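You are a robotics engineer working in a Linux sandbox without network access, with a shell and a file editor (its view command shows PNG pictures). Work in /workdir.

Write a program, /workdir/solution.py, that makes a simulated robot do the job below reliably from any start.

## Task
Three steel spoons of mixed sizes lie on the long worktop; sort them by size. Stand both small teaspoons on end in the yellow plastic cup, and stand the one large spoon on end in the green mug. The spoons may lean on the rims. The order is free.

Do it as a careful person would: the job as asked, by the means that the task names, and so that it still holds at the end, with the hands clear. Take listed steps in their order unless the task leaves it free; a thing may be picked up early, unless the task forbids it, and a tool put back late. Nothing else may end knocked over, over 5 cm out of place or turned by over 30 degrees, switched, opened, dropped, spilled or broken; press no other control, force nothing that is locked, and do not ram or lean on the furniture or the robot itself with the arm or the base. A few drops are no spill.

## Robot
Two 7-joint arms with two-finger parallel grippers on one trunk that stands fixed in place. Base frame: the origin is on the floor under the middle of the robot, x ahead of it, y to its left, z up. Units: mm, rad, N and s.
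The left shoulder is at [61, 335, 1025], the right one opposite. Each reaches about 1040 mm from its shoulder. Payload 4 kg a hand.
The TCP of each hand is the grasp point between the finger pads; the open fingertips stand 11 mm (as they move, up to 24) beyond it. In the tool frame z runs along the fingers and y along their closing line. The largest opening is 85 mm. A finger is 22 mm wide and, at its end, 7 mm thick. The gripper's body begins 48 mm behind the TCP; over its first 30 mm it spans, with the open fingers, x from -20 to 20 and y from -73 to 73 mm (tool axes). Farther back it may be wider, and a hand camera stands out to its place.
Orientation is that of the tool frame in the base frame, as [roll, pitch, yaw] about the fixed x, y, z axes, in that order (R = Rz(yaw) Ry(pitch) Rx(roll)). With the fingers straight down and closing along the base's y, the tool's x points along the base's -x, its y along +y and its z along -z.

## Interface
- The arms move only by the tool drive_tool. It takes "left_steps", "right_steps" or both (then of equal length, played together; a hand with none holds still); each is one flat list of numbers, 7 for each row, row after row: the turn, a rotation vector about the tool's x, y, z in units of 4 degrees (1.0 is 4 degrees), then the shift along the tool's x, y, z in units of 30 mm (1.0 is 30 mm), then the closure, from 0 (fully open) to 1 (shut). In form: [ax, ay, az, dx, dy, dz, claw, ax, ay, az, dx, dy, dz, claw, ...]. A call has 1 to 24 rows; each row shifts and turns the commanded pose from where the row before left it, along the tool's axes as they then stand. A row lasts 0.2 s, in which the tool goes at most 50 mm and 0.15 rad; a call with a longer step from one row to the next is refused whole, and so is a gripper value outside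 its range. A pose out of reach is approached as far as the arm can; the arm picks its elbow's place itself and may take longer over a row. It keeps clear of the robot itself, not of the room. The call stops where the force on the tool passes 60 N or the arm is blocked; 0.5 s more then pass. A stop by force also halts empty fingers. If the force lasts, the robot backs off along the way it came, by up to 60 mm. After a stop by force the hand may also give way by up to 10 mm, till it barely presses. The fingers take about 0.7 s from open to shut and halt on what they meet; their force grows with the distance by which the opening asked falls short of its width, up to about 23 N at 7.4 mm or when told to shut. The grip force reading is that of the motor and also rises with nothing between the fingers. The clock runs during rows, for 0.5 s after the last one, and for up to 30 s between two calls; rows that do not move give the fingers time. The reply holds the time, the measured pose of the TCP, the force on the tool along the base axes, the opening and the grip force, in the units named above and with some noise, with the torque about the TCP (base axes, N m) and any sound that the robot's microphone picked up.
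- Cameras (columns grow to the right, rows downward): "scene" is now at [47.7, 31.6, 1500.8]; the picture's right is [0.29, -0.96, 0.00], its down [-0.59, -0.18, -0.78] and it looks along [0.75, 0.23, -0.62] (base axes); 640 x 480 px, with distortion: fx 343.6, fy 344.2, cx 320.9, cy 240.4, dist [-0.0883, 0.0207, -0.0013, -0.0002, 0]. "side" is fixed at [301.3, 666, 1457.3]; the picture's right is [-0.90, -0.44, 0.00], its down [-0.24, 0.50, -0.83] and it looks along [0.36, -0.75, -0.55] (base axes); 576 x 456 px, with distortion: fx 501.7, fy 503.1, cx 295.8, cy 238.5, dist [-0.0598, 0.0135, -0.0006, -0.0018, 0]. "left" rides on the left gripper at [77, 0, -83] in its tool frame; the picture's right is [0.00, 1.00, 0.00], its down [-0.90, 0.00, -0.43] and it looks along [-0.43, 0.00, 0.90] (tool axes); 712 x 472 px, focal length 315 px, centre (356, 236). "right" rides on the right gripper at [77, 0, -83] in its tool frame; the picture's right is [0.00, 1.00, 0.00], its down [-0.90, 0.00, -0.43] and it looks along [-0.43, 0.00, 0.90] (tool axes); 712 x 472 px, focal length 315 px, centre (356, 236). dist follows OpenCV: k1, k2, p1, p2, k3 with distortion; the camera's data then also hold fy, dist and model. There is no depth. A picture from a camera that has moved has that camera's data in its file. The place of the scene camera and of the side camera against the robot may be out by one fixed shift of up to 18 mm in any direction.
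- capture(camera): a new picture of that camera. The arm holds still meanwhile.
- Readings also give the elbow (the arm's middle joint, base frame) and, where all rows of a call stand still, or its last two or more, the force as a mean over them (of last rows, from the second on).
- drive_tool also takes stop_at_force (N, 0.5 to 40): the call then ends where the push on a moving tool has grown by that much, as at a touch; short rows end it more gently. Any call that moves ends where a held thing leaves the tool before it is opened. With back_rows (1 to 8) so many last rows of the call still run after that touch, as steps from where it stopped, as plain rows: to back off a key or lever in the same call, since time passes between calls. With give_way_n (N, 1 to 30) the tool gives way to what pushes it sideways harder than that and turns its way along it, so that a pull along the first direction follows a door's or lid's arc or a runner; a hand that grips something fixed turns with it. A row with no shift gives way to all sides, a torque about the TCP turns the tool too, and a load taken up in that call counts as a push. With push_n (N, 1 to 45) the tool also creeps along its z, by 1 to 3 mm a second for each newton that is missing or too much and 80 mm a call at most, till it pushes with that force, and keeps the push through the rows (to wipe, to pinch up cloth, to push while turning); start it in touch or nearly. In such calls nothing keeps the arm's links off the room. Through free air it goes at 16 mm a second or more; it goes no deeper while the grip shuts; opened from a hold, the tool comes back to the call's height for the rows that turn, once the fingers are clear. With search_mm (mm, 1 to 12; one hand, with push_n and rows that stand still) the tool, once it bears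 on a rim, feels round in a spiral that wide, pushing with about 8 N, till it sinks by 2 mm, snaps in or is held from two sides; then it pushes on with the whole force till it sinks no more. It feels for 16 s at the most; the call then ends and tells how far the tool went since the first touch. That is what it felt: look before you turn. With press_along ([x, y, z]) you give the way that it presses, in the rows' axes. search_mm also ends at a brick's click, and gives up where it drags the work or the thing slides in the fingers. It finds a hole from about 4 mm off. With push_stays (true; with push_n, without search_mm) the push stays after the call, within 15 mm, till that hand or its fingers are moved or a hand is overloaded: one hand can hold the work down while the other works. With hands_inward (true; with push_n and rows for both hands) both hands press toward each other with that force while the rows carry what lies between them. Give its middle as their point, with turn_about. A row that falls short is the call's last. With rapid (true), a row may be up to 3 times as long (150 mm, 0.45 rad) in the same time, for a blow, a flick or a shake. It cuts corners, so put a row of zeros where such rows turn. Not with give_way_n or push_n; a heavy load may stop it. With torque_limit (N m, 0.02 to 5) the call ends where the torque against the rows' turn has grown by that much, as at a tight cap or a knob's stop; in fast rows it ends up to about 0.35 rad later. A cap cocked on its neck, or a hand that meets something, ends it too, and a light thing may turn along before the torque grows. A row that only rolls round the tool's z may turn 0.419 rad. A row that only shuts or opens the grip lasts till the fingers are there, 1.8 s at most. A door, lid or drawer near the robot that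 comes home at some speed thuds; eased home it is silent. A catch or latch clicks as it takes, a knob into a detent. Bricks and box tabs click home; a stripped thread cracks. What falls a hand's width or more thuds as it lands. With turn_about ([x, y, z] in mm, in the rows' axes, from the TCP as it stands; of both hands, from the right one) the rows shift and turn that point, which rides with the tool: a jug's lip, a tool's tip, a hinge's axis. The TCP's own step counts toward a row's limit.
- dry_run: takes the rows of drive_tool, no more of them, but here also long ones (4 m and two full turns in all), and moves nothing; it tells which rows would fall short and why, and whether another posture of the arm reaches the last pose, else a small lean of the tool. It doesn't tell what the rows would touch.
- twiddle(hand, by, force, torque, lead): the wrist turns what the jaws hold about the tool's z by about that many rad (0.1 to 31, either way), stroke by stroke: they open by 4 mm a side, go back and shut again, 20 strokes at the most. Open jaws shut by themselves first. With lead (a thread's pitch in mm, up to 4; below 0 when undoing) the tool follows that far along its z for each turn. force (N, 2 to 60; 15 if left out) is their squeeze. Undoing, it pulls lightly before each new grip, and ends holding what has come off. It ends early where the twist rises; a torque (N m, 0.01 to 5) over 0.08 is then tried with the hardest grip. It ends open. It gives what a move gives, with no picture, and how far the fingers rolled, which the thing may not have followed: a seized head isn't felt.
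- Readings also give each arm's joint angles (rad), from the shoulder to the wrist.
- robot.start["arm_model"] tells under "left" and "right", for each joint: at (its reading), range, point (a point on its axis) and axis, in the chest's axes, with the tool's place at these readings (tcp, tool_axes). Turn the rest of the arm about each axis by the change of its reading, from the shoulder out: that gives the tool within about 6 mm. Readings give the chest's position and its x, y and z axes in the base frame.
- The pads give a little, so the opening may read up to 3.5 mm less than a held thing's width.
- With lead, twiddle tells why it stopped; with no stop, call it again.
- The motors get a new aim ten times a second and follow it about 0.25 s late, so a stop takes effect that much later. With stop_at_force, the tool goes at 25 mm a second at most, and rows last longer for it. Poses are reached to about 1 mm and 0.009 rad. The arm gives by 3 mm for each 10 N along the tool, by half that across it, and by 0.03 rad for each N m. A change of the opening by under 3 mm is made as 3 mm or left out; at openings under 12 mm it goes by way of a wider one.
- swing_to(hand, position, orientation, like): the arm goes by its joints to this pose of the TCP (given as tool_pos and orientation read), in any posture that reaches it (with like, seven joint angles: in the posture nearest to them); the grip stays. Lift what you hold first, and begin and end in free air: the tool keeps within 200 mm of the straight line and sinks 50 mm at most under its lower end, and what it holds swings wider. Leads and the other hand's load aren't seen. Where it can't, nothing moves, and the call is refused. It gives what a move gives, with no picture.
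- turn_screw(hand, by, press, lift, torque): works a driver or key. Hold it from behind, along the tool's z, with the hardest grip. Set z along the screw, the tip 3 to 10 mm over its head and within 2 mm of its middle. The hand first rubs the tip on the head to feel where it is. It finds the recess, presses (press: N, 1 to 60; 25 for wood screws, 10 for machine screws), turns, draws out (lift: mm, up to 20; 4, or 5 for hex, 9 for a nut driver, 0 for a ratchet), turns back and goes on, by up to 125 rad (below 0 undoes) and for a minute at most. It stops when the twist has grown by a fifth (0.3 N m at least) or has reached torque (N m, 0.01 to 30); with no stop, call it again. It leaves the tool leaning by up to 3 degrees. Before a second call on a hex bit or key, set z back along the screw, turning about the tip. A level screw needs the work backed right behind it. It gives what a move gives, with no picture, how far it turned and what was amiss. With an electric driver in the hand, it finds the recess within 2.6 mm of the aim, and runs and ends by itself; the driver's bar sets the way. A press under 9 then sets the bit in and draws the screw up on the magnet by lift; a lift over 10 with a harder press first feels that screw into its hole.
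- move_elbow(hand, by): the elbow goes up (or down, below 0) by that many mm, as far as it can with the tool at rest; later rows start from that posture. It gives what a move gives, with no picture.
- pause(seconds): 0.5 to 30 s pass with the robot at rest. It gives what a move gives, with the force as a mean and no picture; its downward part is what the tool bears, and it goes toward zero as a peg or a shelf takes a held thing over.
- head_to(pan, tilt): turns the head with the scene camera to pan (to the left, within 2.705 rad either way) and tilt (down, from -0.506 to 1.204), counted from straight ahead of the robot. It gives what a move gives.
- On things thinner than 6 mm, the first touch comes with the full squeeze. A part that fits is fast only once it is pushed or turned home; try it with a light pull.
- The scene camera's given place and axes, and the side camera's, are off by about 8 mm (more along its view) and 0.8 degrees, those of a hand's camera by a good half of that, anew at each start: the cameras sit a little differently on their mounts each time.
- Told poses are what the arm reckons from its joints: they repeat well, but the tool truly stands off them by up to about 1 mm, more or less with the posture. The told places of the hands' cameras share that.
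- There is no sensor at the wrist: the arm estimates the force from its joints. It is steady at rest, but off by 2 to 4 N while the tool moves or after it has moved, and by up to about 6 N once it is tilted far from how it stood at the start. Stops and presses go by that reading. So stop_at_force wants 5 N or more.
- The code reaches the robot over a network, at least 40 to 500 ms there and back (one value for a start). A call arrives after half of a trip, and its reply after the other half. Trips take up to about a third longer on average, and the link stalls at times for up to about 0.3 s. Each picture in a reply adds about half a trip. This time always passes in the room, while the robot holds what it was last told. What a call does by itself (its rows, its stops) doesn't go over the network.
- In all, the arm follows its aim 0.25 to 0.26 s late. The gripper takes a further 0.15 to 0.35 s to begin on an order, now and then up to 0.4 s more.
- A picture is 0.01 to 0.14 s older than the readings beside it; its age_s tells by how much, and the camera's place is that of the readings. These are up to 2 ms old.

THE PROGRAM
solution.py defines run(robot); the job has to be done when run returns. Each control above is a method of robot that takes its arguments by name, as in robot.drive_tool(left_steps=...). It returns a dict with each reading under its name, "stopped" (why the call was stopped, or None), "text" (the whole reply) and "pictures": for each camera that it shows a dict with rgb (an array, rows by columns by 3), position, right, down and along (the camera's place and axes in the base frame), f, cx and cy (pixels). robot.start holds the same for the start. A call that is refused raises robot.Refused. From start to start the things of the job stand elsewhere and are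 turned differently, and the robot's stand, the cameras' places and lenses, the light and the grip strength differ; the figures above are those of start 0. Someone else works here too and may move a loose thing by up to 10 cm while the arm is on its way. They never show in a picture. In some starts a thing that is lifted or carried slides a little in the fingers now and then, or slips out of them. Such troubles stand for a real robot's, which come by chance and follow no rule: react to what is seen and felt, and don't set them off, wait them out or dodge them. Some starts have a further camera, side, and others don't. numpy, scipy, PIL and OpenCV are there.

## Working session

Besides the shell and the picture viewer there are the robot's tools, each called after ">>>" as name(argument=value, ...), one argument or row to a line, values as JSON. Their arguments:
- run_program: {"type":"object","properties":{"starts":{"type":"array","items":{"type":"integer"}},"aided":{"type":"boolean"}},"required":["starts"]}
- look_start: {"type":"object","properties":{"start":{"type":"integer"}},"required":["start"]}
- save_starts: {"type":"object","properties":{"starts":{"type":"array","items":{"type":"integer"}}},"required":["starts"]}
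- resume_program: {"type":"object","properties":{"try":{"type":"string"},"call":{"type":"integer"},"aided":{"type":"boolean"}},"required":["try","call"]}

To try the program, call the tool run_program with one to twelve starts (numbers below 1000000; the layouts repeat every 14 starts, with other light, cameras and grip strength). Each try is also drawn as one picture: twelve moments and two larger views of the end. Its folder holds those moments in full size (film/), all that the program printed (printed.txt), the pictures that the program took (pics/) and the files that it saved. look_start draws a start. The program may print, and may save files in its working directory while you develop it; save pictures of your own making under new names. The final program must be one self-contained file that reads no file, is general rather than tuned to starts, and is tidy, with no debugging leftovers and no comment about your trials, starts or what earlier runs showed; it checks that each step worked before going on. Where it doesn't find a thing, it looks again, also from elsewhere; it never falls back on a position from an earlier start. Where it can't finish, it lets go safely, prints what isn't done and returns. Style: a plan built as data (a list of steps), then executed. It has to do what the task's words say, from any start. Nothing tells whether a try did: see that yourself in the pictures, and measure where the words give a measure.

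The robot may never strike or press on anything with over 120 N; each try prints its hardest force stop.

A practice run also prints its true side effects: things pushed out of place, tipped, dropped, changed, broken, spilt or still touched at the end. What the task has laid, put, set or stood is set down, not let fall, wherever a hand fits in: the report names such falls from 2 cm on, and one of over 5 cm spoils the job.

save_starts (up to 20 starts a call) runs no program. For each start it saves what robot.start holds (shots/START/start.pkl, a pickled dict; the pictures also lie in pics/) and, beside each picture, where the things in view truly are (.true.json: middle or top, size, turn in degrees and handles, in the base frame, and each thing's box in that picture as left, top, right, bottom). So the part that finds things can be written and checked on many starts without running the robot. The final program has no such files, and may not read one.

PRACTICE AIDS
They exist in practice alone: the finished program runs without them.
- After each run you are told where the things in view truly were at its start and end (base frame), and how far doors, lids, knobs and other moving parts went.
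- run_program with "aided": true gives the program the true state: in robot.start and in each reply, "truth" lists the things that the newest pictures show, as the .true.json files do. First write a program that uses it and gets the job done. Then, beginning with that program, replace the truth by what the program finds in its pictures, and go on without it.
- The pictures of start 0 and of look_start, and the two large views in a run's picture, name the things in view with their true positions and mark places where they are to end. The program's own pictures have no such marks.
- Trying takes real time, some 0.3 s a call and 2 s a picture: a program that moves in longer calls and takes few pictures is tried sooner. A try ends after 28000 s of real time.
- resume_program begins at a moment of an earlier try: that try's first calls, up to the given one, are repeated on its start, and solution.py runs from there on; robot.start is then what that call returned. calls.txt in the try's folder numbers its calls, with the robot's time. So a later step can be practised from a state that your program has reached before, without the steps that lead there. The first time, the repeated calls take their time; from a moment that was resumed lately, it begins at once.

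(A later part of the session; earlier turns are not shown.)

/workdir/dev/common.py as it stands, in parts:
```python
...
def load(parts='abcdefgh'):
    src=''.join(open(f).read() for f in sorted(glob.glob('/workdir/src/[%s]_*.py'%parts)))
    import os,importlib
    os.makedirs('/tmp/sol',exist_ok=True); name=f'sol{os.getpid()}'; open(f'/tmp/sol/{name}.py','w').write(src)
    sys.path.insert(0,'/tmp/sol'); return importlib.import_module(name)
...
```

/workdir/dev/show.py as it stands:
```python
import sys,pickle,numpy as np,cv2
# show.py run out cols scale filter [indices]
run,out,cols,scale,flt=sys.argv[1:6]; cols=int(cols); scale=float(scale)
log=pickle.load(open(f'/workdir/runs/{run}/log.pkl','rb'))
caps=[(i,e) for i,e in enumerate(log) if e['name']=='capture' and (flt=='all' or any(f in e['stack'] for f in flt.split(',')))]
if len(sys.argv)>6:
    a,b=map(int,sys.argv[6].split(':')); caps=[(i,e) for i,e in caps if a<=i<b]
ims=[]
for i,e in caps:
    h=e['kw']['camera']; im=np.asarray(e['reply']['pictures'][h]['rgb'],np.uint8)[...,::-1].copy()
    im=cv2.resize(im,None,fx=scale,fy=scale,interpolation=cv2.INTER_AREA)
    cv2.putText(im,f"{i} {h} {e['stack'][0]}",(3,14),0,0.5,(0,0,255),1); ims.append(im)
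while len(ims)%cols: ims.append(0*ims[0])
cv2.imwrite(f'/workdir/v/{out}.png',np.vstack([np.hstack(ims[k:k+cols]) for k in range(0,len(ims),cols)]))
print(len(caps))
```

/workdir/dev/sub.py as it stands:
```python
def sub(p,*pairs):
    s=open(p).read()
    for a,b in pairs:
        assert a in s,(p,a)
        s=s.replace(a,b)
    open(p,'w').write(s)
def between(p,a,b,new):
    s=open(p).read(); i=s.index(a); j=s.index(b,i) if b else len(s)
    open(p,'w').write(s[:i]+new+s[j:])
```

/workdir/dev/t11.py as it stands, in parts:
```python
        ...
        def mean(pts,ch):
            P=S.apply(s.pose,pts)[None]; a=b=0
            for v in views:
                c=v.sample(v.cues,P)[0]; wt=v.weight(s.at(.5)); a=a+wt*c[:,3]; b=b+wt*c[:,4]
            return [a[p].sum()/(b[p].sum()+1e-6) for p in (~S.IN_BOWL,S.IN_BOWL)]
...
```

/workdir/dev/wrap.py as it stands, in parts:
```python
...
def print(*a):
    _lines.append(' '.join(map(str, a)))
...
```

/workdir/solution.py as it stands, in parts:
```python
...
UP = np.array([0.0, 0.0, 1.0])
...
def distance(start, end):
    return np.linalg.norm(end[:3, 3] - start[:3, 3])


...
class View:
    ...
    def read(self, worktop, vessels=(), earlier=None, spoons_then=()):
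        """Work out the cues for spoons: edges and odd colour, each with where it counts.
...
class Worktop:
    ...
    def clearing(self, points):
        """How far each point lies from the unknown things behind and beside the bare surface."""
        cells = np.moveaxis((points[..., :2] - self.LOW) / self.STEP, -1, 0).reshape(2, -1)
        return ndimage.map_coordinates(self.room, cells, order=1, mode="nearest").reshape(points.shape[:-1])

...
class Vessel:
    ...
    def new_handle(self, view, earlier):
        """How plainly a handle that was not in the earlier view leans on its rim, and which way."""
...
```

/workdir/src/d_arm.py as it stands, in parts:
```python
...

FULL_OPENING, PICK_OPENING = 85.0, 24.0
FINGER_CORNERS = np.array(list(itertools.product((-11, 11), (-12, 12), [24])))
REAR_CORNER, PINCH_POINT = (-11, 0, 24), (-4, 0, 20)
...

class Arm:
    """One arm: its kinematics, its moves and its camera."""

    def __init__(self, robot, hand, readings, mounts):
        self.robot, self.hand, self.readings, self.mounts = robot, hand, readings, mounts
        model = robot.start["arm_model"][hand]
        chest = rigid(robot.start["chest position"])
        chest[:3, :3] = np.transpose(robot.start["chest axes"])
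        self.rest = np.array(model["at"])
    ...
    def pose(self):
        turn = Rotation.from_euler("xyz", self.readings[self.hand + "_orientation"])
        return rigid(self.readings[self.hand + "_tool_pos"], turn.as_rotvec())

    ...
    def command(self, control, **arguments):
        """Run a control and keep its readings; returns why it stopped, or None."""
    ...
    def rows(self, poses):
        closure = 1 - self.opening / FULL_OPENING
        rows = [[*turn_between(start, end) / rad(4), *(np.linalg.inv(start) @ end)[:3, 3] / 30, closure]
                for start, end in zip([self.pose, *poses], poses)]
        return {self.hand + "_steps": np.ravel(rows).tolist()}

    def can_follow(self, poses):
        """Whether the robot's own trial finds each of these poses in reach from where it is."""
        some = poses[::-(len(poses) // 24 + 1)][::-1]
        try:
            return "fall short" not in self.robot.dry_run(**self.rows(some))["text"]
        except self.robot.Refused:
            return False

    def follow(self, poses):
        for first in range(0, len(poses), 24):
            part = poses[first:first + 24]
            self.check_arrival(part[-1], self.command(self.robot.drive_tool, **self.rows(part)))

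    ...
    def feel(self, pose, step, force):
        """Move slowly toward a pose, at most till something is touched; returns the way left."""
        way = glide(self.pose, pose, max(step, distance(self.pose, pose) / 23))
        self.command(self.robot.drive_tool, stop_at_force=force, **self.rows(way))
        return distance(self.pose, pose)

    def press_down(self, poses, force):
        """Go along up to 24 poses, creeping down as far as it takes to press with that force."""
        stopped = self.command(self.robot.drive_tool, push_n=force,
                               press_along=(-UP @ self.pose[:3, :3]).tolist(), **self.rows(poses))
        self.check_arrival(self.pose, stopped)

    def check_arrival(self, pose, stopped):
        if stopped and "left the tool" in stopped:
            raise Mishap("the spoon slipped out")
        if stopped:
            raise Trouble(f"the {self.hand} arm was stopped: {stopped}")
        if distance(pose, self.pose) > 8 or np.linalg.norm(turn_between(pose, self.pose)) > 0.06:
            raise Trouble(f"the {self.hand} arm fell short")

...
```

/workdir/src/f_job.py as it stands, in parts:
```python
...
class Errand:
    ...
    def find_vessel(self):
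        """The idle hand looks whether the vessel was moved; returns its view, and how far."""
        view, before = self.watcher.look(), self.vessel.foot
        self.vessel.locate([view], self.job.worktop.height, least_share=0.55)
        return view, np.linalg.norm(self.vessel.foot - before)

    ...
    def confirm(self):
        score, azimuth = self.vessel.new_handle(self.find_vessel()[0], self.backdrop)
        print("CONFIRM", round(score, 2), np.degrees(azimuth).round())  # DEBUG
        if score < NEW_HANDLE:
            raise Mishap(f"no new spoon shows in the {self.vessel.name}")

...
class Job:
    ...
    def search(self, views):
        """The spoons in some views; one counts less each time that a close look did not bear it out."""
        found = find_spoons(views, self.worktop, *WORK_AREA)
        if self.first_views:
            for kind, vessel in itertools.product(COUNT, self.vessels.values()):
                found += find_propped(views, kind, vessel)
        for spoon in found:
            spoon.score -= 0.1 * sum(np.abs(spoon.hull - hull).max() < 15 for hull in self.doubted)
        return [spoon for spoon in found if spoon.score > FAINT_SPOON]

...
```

```bash
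cd /workdir; for s in 15 17; do echo "=== $s"; grep -v "LOCATE\|^AIM .* [01]\.[6-9]\|^AIM .* 1\.\|^HOLD [01]\.[7-9]\|^HOLD 1\|^PINCH\|^WAY" runs/014_start$s/debug.txt | cut -c1-200; done; for s in 19 22 26 27; do echo "=== $s"; grep "Trying\|INJ\|drag\|SWING\|WEAK\|FELL\|CONFIRM\|LOWER\|SUNK" runs/014_start$s/debug.txt | cut -c1-100; done
```

```text
=== 15
SURVEY [('tea', 692, -361, 0, 0.97), ('lar', 751, -24, 0, 0.96), ('tea', 702, 198, 0, 0.87)]
PLAN teaspoon stand right [ 692. -361.  801.] [20. -0.]
INJECTED carry [699.5  41.5 809.8] [745. 113. 914.]
Trying again with a teaspoon: the spoon slipped out.
SURVEY [('lar', 751, -24, 0, 0.92), ('teaF', 802, 177, 0, 0.76), ('tea', 703, 197, 0, 0.64)]
SURVEY [('lar', 751, -24, 0, 0.92), ('teaF', 802, 177, 0, 0.76), ('tea', 703, 197, 0, 0.64)]
SURVEY [('lar', 752, -24, 0, 1.01), ('teaF', 802, 178, 0, 0.84), ('tea', 702, 198, 0, 0.72), ('lar', 1027, 257, 0, 0.62)]
PLAN teaspoon shift left [802. 178. 794.] [-18.   0.]
Trying again with a teaspoon: the spoon slipped out.
SURVEY [('lar', 751, -24, 0, 0.93), ('teaF', 740, 321, 0, 0.93), ('tea', 702, 198, 0, 0.82)]
PLAN teaspoon shift left [740. 321. 794.] [ 0. -0.]
PLAN teaspoon stand left [702. 340. 794.] [20. -0.]
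INJECTED hover [727.1 244.9 811.1] [ 837.   55. 1016.]
Trying again with a teaspoon: the spoon slipped out.
SURVEY [('lar', 751, -24, 0, 0.91), ('tea', 702, 198, 0, 0.83)]
SURVEY [('lar', 751, -24, 0, 0.91), ('tea', 702, 198, 0, 0.83)]
SURVEY [('lar', 752, -24, 0, 1.0), ('tea', 703, 198, 0, 0.88), ('lar', 1028, 261, 0, 0.62)]
FELL IN? 0.38
PLAN teaspoon shift left [703. 198. 801.] [ 0. -0.]
AIM 70 0.57 [-7.3 -5.2  0. ]
PLAN teaspoon stand left [702. 297. 801.] [20. -0.]
AIM 70 0.34 [-8.2  2.1  0. ]
Trying again with a teaspoon: the spoon is not where it was.
SURVEY [('lar', 751, -24, 0, 0.93), ('tea', 688, 294, 0, 0.87)]
PLAN teaspoon stand left [688. 294. 801.] [20. -0.]
INJECTED carry [659.8 358.8 809.6] [725. 199. 915.]
Trying again with a teaspoon: the spoon slipped out.
SURVEY [('lar', 751, -25, 0, 0.94), ('tea', 809, 169, 0, 0.77)]
PLAN teaspoon shift left [809. 169. 801.] [-18.   0.]
WEAK 7.9
PLAN teaspoon stand left [709. 290. 801.] [20. -0.]
Trying again with a teaspoon: the spoon slipped out.
SURVEY [('lar', 751, -24, 0, 0.93), ('tea', 727, 222, 0, 0.92)]
PLAN teaspoon shift left [727. 222. 801.] [ 0. -0.]
Trying again with a teaspoon: the spoon slipped out.
SURVEY [('lar', 751, -24, 0, 0.93), ('tea', 728, 280, 0, 0.84)]
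PLAN teaspoon stand left [728. 280. 801.] [20. -0.]
Trying again with a teaspoon: the spoon slipped out.
SURVEY [('lar', 751, -24, 0, 0.93), ('tea', 734, 229, 0, 0.93)]
PLAN teaspoon stand left [734. 229. 801.] [20. -0.]
Trying again with a teaspoon: the spoon slipped out.
SURVEY [('lar', 751, -24, 0, 0.93), ('tea', 742, 215, 0, 0.84)]
PLAN teaspoon shift left [742. 215. 801.] [ 0. -0.]
PLAN teaspoon stand left [708. 256. 801.] [20. -0.]
HANG 0.34 0.34 [ 0. -2.]
LOWER 0.4 8.1
CONFIRM 0.52 344.0
PLAN large spoon shift right [751. -24. 805.] [-18.   0.]
PLAN large spoon stand left [712. -53. 805.] [20. -0.]
Trying again with a large spoon: the spoon slipped out.
SURVEY [('lar', 745, -127, 0, 0.99)]
PLAN large spoon shift right [ 745. -127.  805.] [-9.  0.]
PLAN large spoon stand right [ 705. -142.  805.] [20. -0.]
HANG 0.73 0.51 [ -6. -16.]
LOWER 2.7 2.7
CONFIRM 0.49 28.0
SURVEY []
Done: 2 of 2 teaspoon(s) in the yellow cup.
Done: 1 of 1 large spoon(s) in the green mug.
=== 17
SURVEY [('lar', 769, -125, 0, 0.88), ('tea', 712, -323, 0, 0.84), ('tea', 738, 180, 0, 0.79)]
PLAN teaspoon stand right [ 712. -323.  800.] [20. -0.]
INJECTED carry [ 755.6 -376.8  805.3] [ 765. -256.  905.]
Trying again with a teaspoon: the spoon slipped out.
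SURVEY [('lar', 769, -125, 0, 0.86), ('tea', 804, -222, 0, 0.86), ('tea', 738, 180, 0, 0.76)]
PLAN teaspoon stand left [738. 180. 800.] [20. -0.]
INJECTED hover [762.5 164.2 808.3] [ 841.   72. 1014.]
Trying again with a teaspoon: the spoon slipped out.
SURVEY [('tea', 804, -222, 0, 0.88), ('lar', 769, -126, 0, 0.88)]
SURVEY [('tea', 804, -222, 0, 1.05), ('lar', 769, -126, 0, 0.88)]
SURVEY [('tea', 804, -222, 0, 1.05), ('lar', 769, -126, 0, 0.88), ('tea', 917, 50, 0, 0.67)]
PLAN teaspoon shift right [ 804. -222.  800.] [-18.   0.]
PLAN teaspoon stand right [ 743. -304.  800.] [20. -0.]
INJECTED carry [ 750.3 -376.4  805.4] [ 779. -199.  907.]
Trying again with a teaspoon: the spoon slipped out.
SURVEY [('lar', 769, -125, 0, 0.86), ('tea', 818, -197, 0, 0.83)]
SURVEY [('tea', 818, -197, 0, 1.16), ('lar', 769, -125, 0, 0.86)]
SURVEY [('tea', 818, -197, 0, 1.16), ('lar', 769, -125, 0, 0.87), ('tea', 917, 50, 0, 0.67)]
PLAN teaspoon shift right [ 818. -197.  800.] [-18.   0.]
PLAN teaspoon stand right [ 738. -317.  800.] [20. -0.]
HANG 0.4 0.39 [0. 4.]
LOWER 0.8 8.0
CONFIRM 0.61 32.0
PLAN teaspoon drag left [917.  50. 800.] [-44.  36.]
SUNK [  0.2  -0.7 -11.7] [-5.8, -0.2, 10.6]
SURVEY [('lar', 769, -125, 0, 0.86), ('tea', 795, 179, 0, 0.81)]
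PLAN teaspoon shift left [795. 179. 800.] [-9.  0.]
PLAN teaspoon stand left [754. 360. 800.] [20. -0.]
HANG 0.57 0.54 [-9.  0.]
LOWER 0.7 8.0
CONFIRM 0.66 332.0
PLAN large spoon stand right [ 769. -125.  804.] [20. -0.]
HANG 0.44 0.44 [0. 0.]
LOWER 0.4 8.8
CONFIRM 0.34 8.0
SURVEY []
Done: 2 of 2 teaspoon(s) in the yellow cup.
Done: 1 of 1 large spoon(s) in the green mug.
=== 19
INJECTED carry [ 749.2 -490.4  806.3] [850.  23. 910.]
Trying again with a teaspoon: the spoon slipped out.
Trying again with a teaspoon: the spoon is not where it was.
INJECTED hover [818.8 -93.7 811.5] [862. -80. 988.]
Trying again with a teaspoon: the spoon slipped out.
INJECTED carry [768.2  54.7 807.1] [775. 211. 911.]
Trying again with a teaspoon: the spoon slipped out.
LOWER 1.6 7.9
CONFIRM 0.69 336.0
LOWER 0.9 8.6
CONFIRM 0.48 8.0
PLAN teaspoon drag left [ 944. -107.  800.] [-64.  -9.]
SUNK [  1.6  -0.4 -10.5] [-1.7, 0.0, 10.0]
LOWER 0.3 7.9
CONFIRM 0.61 348.0
=== 22
INJECTED lower [801.4  50.5 909.5] [807.  47. 975.]
Trying again with a teaspoon: the spoon slipped out.
FELL IN? 0.57
LOWER 1.2 8.4
CONFIRM 0.7 20.0
INJECTED hover [ 706.9 -164.7  811.7] [ 834. -209. 1022.]
Trying again with a large spoon: the spoon slipped out.
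PLAN large spoon drag left [ 922. -192.  804.] [-44.  36.]
SUNK [  1.   -0.4 -17.6] [-4.0, 2.6, 9.0]
LOWER 0.7 9.2
CONFIRM 0.55 4.0
=== 26
INJECTED carry [ 699.7 -110.7  811.5] [741. 189. 903.]
Trying again with a teaspoon: the spoon slipped out.
LOWER 1.2 8.0
CONFIRM 0.56 264.0
INJECTED carry [688.9 541.8 811.2] [740. 295. 915.]
Trying again with a teaspoon: the spoon slipped out.
INJECTED hover [724.6 291.1 813.2] [ 874.  117. 1040.]
Trying again with a teaspoon: the spoon slipped out.
PLAN teaspoon drag left [967. 179. 802.] [-9. 64.]
SUNK [  0.7   0.5 -12.5] [-1.5, 1.7, 9.3]
LOWER 0.8 8.4
CONFIRM 0.6 256.0
LOWER 0.8 8.8
CONFIRM 0.58 340.0
=== 27
INJECTED carry [ 750.2 -454.6  802.6] [ 710. -151.  914.]
Trying again with a teaspoon: the spoon slipped out.
INJECTED carry [ 712.5 -289.7  803.3] [ 721. -142.  914.]
Trying again with a teaspoon: the spoon slipped out.
LOWER 0.4 7.9
CONFIRM 0.55 332.0
INJECTED hover [ 716.2 -143.2  808.8] [ 798.  -26. 1038.]
Trying again with a teaspoon: the spoon slipped out.
PLAN teaspoon drag left [874.  -4. 800.] [-64.   9.]
SUNK [  0.1  -0.8 -12.4] [-3.9, 0.3, 9.5]
LOWER 0.8 7.9
CONFIRM 0.7 24.0
LOWER 0.2 9.1
CONFIRM 0.51 20.0
```

View /workdir/runs/014_start17/film.png

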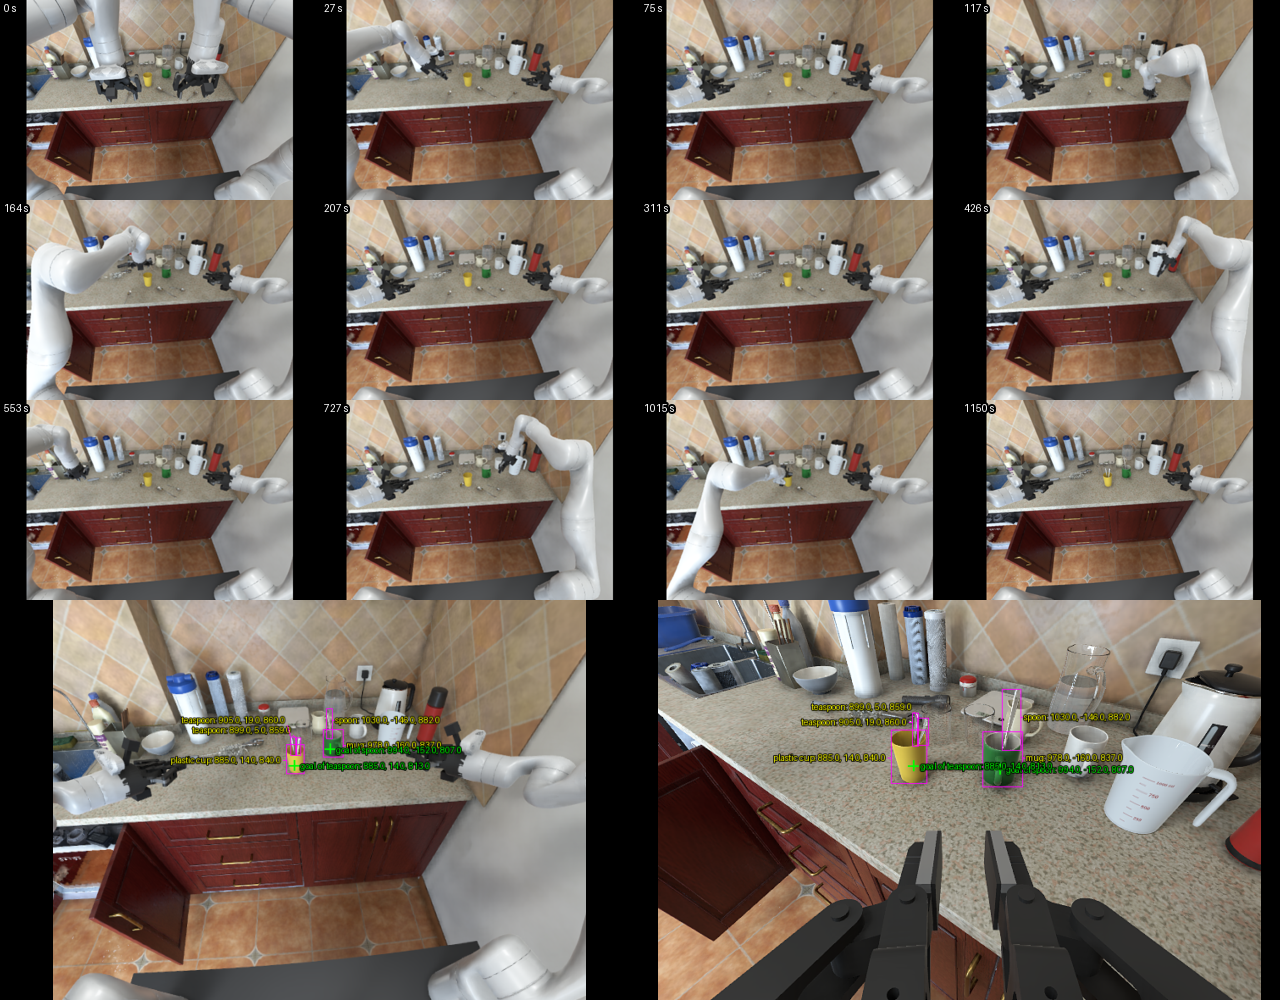

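```bash
cd /workdir && cat > dev/ends.py <<'E'
import pickle,sys,glob,numpy as np
for f in sorted(sum((glob.glob(f'/workdir/runs/{a}*/log.pkl') for a in sys.argv[1:]),[])):
    log=pickle.load(open(f,'rb')); T={}
    caps=[e for e in log if e['name']=='capture'][-10:]
    for e in caps:
        for t in e['reply'].get('truth',[]): T[t['name'],tuple(t['centre'])]=t
    mug=[t for t in T.values() if t['name']=='mug'][-1]
    o=f.split('/')[-2]
    for t in T.values():
        if t['name']=='spoon': o+=f"  L tilt {t.get('tilt')} c {np.subtract(t['centre'],mug['centre'])} yaw {t['yaw']} z {t.get('foot_top_z')} h {np.subtract(t['handles'][0],mug['centre'])} mugyaw {mug['yaw']}"
    o+='  tea '+str([t.get('tilt') for t in T.values() if t['name']=='teaspoon'])
    print(o)
E
python3 dev/ends.py 014 012 010; python3 dev/show.py 014_start17 a 2 1 survey 350:400
```

```text
010_start1  L tilt 55 c [-118.  148.   36.] yaw -169.0 z [790.0, 956.0] h [-103.  152.   57.] mugyaw -160.0  tea [72, 75]
010_start10  L tilt 55 c [-117.  220.   36.] yaw 173.0 z [789.0, 956.0] h [-102.  218.   57.] mugyaw -160.0  tea [67, 72]
010_start11  L tilt 55 c [-153.  119.   35.] yaw -176.0 z [790.0, 955.0] h [-137.  120.   57.] mugyaw -160.0  tea [72, 73]
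010_start12  L tilt 66 c [-209.  194.   45.] yaw 151.0 z [792.0, 972.0] h [-199.  189.   69.] mugyaw -160.0  tea [75, 69]
010_start13  L tilt 55 c [-167.  134.   35.] yaw -169.0 z [790.0, 955.0] h [-152.  137.   57.] mugyaw -160.0  tea [70, 75]
010_start3  L tilt 68 c [53. 17. 47.] yaw -168.0 z [792.0, 975.0] h [63. 19. 71.] mugyaw -156.0  tea [74, 69]
010_start4  L tilt 55 c [-233.   45.   36.] yaw 144.0 z [790.0, 955.0] h [-221.   36.   57.] mugyaw -160.0  tea [66, 74]
010_start5  L tilt 55 c [29. 22. 36.] yaw -168.0 z [790.0, 955.0] h [44. 26. 57.] mugyaw -96.0  tea [66, 72]
010_start6  L tilt 56 c [46. -5. 37.] yaw -177.0 z [790.0, 958.0] h [61. -4. 59.] mugyaw 157.0  tea [77, 71]
010_start7  L tilt 55 c [-194.   69.   36.] yaw -176.0 z [789.0, 956.0] h [-179.   70.   57.] mugyaw -160.0  tea [77, 73]
010_start8  L tilt 56 c [-137.   68.   36.] yaw -167.0 z [788.0, 958.0] h [-122.   72.   57.] mugyaw -160.0  tea [76, 72]
010_start9  L tilt 54 c [-193.  115.   35.] yaw 147.0 z [790.0, 955.0] h [-180.  107.   57.] mugyaw -160.0  tea [70, 74]
012_start12  L tilt 55 c [-216.  204.   36.] yaw 160.0 z [790.0, 956.0] h [-201.  199.   57.] mugyaw -160.0  tea [75, 67]
012_start2  L tilt 55 c [31. -8. 36.] yaw 130.0 z [789.0, 956.0] h [ 41. -20.  57.] mugyaw -139.0  tea [74, 64]
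012_start24  L tilt 56 c [-117.  220.   36.] yaw -179.0 z [788.0, 957.0] h [-102.  220.   57.] mugyaw -160.0  tea [69, 72]
012_start7  L tilt 39 c [-277.  148.   10.] yaw 120.0 z [780.0, 915.0] h [-267.  130.   26.] mugyaw -160.0  tea [68, 77]
014_start15  L tilt 55 c [-119.  150.   36.] yaw -157.0 z [789.0, 957.0] h [-105.  157.   57.] mugyaw -160.0  tea [73, 75]
014_start17  L tilt 65 c [52. 14. 45.] yaw -168.0 z [792.0, 971.0] h [63. 16. 68.] mugyaw -156.0  tea [70, 75]
014_start19  L tilt 55 c [-200.  159.   36.] yaw -169.0 z [789.0, 957.0] h [-184.  162.   57.] mugyaw -160.0  tea [3, 73, 18, 18, 85, 85, 86, 71, 72]
014_start22  L tilt 55 c [-135.   61.   36.] yaw -176.0 z [790.0, 956.0] h [-119.   62.   57.] mugyaw -160.0  tea [80, 70]
014_start26  L tilt 66 c [-209.  193.   45.] yaw 156.0 z [791.0, 973.0] h [-199.  189.   69.] mugyaw -160.0  tea [68, 70]
014_start27  L tilt 55 c [-166.  133.   36.] yaw -169.0 z [789.0, 957.0] h [-151.  136.   58.] mugyaw -160.0  tea [73, 71]
10
```

View /workdir/v/a.png

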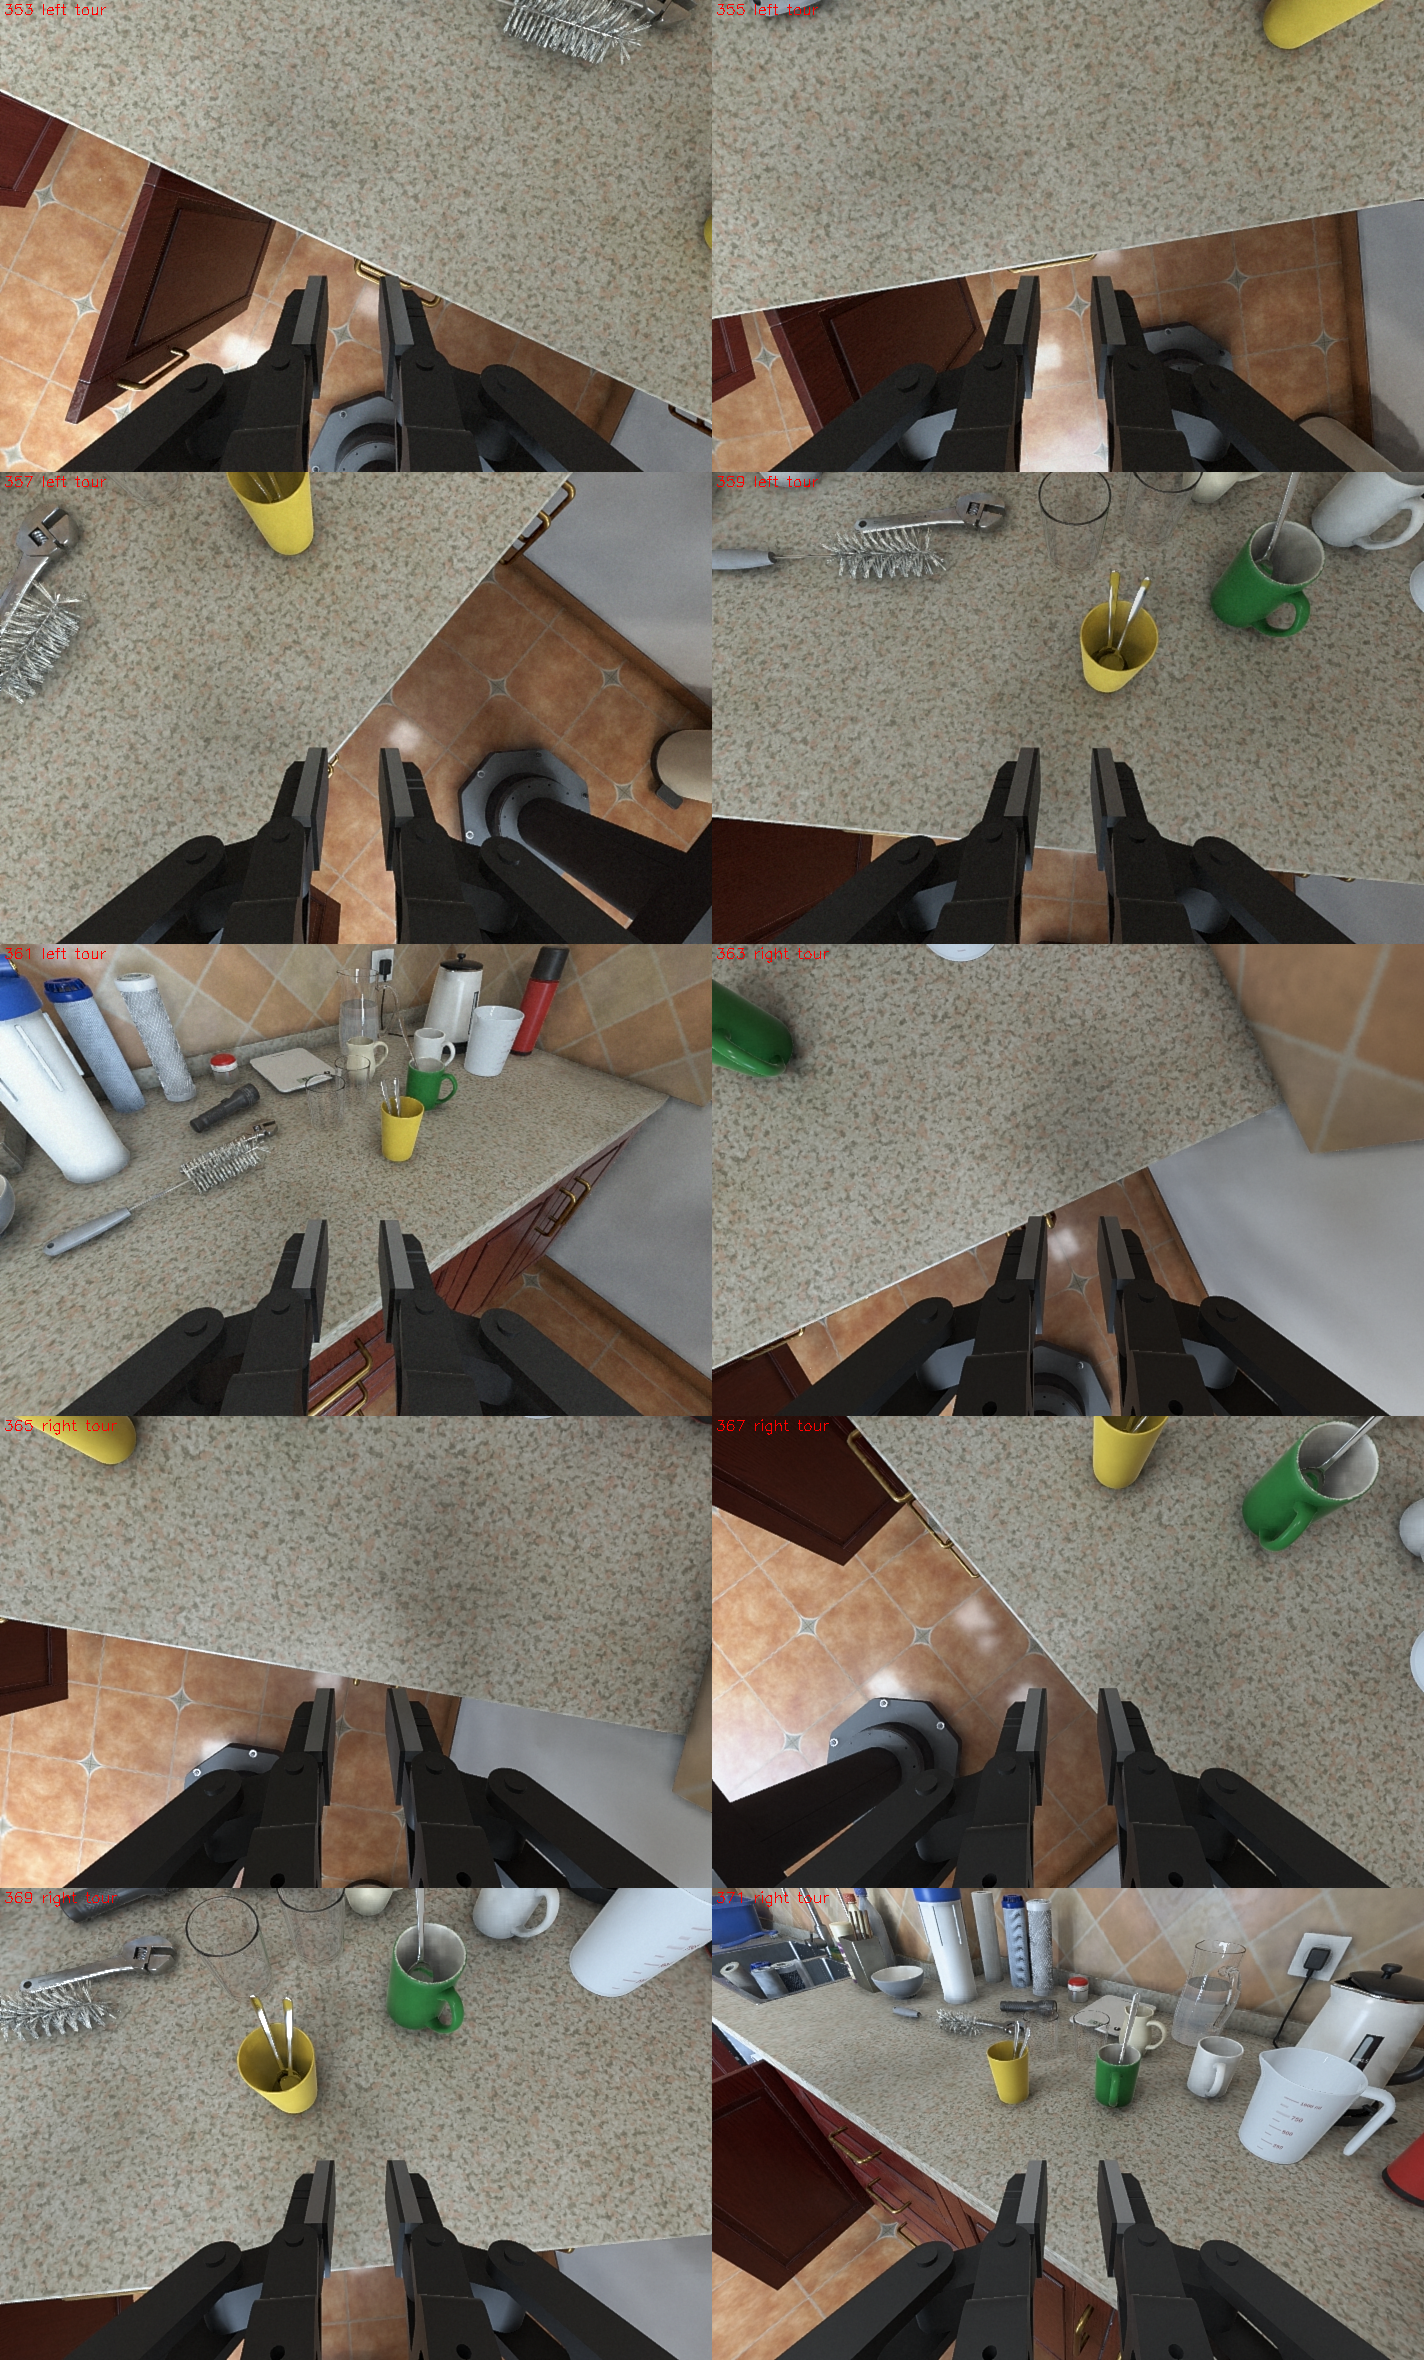

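```bash
cd /workdir && python3 - <<'E'
import sys; sys.path.insert(0,'dev')
from sub import *
sub('src/d_arm.py',
('''        """Go along up to 24 poses, creeping down as far as it takes to press with that force."""
        stopped = self.command(self.robot.drive_tool, push_n=force,
                               press_along=(-UP @ self.pose[:3, :3]).tolist(), **self.rows(poses))
        self.check_arrival(self.pose, stopped)
''','''        """Go along some poses, creeping down as far as it takes to press with that force."""
        for part in batches(poses):
            stopped = self.command(self.robot.drive_tool, push_n=force,
                                   press_along=(-UP @ self.pose[:3, :3]).tolist(), **self.rows(part))
            self.check_arrival(self.pose, stopped)
'''),
('''        for first in range(0, len(poses), 24):
            part = poses[first:first + 24]
''','''        for part in batches(poses):
'''),
('''class Arm:''','''def batches(poses):
    return [poses[first:first + MOST_ROWS] for first in range(0, len(poses), MOST_ROWS)]


class Arm:'''),
("FULL_OPENING, PICK_OPENING = 85.0, 24.0\n","MOST_ROWS = 24\nFULL_OPENING, PICK_OPENING = 85.0, 24.0\n"),
("len(poses) // 24 + 1","len(poses) // MOST_ROWS + 1"),
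("distance(self.pose, pose) / 23","distance(self.pose, pose) / (MOST_ROWS - 1)"),
)
sub('src/f_job.py',
('''"""The spoons in some views; one counts less each time that a close look did not bear it out."""''',
 '''"""The spoons in some views; one counts less among other things, or if a close look belied it."""'''),
("""            spoon.score -= 0.1 * sum(np.abs(spoon.hull - hull).max() < 15 for hull in self.doubted)
""","""            doubts = sum(np.abs(spoon.hull - hull).max() < 15 for hull in self.doubted)
            spoon.score -= 0.1 * doubts + 0.15 * np.mean(self.worktop.clearing(spoon.hull) < 5)
"""),
("""        score, azimuth = self.vessel.new_handle(self.find_vessel()[0], self.backdrop)
        print("CONFIRM", round(score, 2), np.degrees(azimuth).round())  # DEBUG
""","""        score, _ = self.vessel.new_handle(self.find_vessel()[0], self.backdrop)
        print("CONFIRM", round(score, 2))  # DEBUG
"""))
E
dev/build.sh final; wc -l solution.py; awk 'length>108{print FILENAME":"FNR": "length": "$0}' solution.py
python3 - <<'E'
import ast,re,collections
s=open('/workdir/solution.py').read(); t=ast.parse(s)
words=collections.Counter(re.findall(r'[A-Za-z_]\w*',s))
names=set()
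for n in ast.walk(t):
    if isinstance(n,(ast.FunctionDef,ast.ClassDef)): names.add(n.name)
    if isinstance(n,ast.Name) and isinstance(n.ctx,ast.Store): names.add(n.id)
    if isinstance(n,ast.Attribute) and isinstance(n.ctx,ast.Store): names.add(n.attr)
    if isinstance(n,ast.alias): names.add(n.asname or n.name)
print('once:',[n for n in names if words[n]==1])
for f in ast.walk(t):
    if isinstance(f,ast.FunctionDef):
        st={n.id for n in ast.walk(f) if isinstance(n,ast.Name) and isinstance(n.ctx,ast.Store)}|{a.arg for a in f.args.args}
        ld={n.id for n in ast.walk(f) if isinstance(n,ast.Name) and isinstance(n.ctx,ast.Load)}
        if st-ld-{'_'}: print(f.name,st-ld-{'_'})
E
```

```text
1472 solution.py
solution.py:477: 116:         for aside in vessel.top_radius * np.linspace(-0.9, 0.9, 7) if vessel.top_radius + 10 < away < reach else ():
solution.py:490: 116:         scores = sum((view.sample(view.cues[..., 3], inside) - view.sample(view.cues[..., 3], outside)).mean(axis=1)
solution.py:497: 110:     return [spoon for spoon in found if spoon.pitch > rad(12) and vessel.gap(spoon.hull, bare=True).min() < 12
solution.py:620: 109:                  + UP * (self.height + along) for azimuth in azimuths] for slope in np.linspace(0.2, 0.8, 5)]
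solution.py:878: 110:     """A way to take a lying spoon, or to touch it with shut fingers; hold is the tool's pose in its frame."""
solution.py:894: 110:         """The pose over the grip, drawn toward the shoulder to stay in reach; shut fingers come in aslant."""
solution.py:969: 109:         gaps = [(balls[..., 2] - self.worktop.height - radii)[body], (self.worktop.gap(balls) - radii)[body],
solution.py:1018: 110:                         and np.linalg.norm(turn_between(pose, grip.pose)) < 0.06 for arm, pose in self.barred)
solution.py:1060: 118:                         and self.open_way(grip.arm, glide(top, over), target=grip.spoon, held=held, entering=vessel)):
solution.py:1069: 116:         tops[..., :2, 3] += offset * ramp((vessel.top_radius + 40) / np.linalg.norm(offset, axis=-1, keepdims=True))
solution.py:1093: 111:                                @ rigid(turn=levelling * ramp(abs(yaw) / rad(80))) @ grip.hold) for yaw in yaws]
solution.py:1101: 117:         options = list(itertools.product((BOWL_BOTTOM[0], 0.5, 0.15), rad(range(0, 360, 10)), rad(range(6, 67, 10))))
solution.py:1128: 118:         suits = (np.any([arm.reaches(places @ hold, 25) for arm in self.arms.values() for hold in next_holds], axis=0)
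solution.py:1130: 112:                  & (self.worktop.margin(hulls).min(axis=-1) > 25) & (self.room(hulls, spoon).min(axis=-1) > 30))
solution.py:1162: 112:     "stand": [("watch",), ("approach",), ("aim", 70), ("choose_way",), ("aim", 18), ("pinch",), ("check_hold",),
solution.py:1166: 111:     "drag": [("approach",), ("aim", 120), ("choose_way",), ("aim", 50), ("drag",), ("rise",), ("look_round",)],
once: []
```

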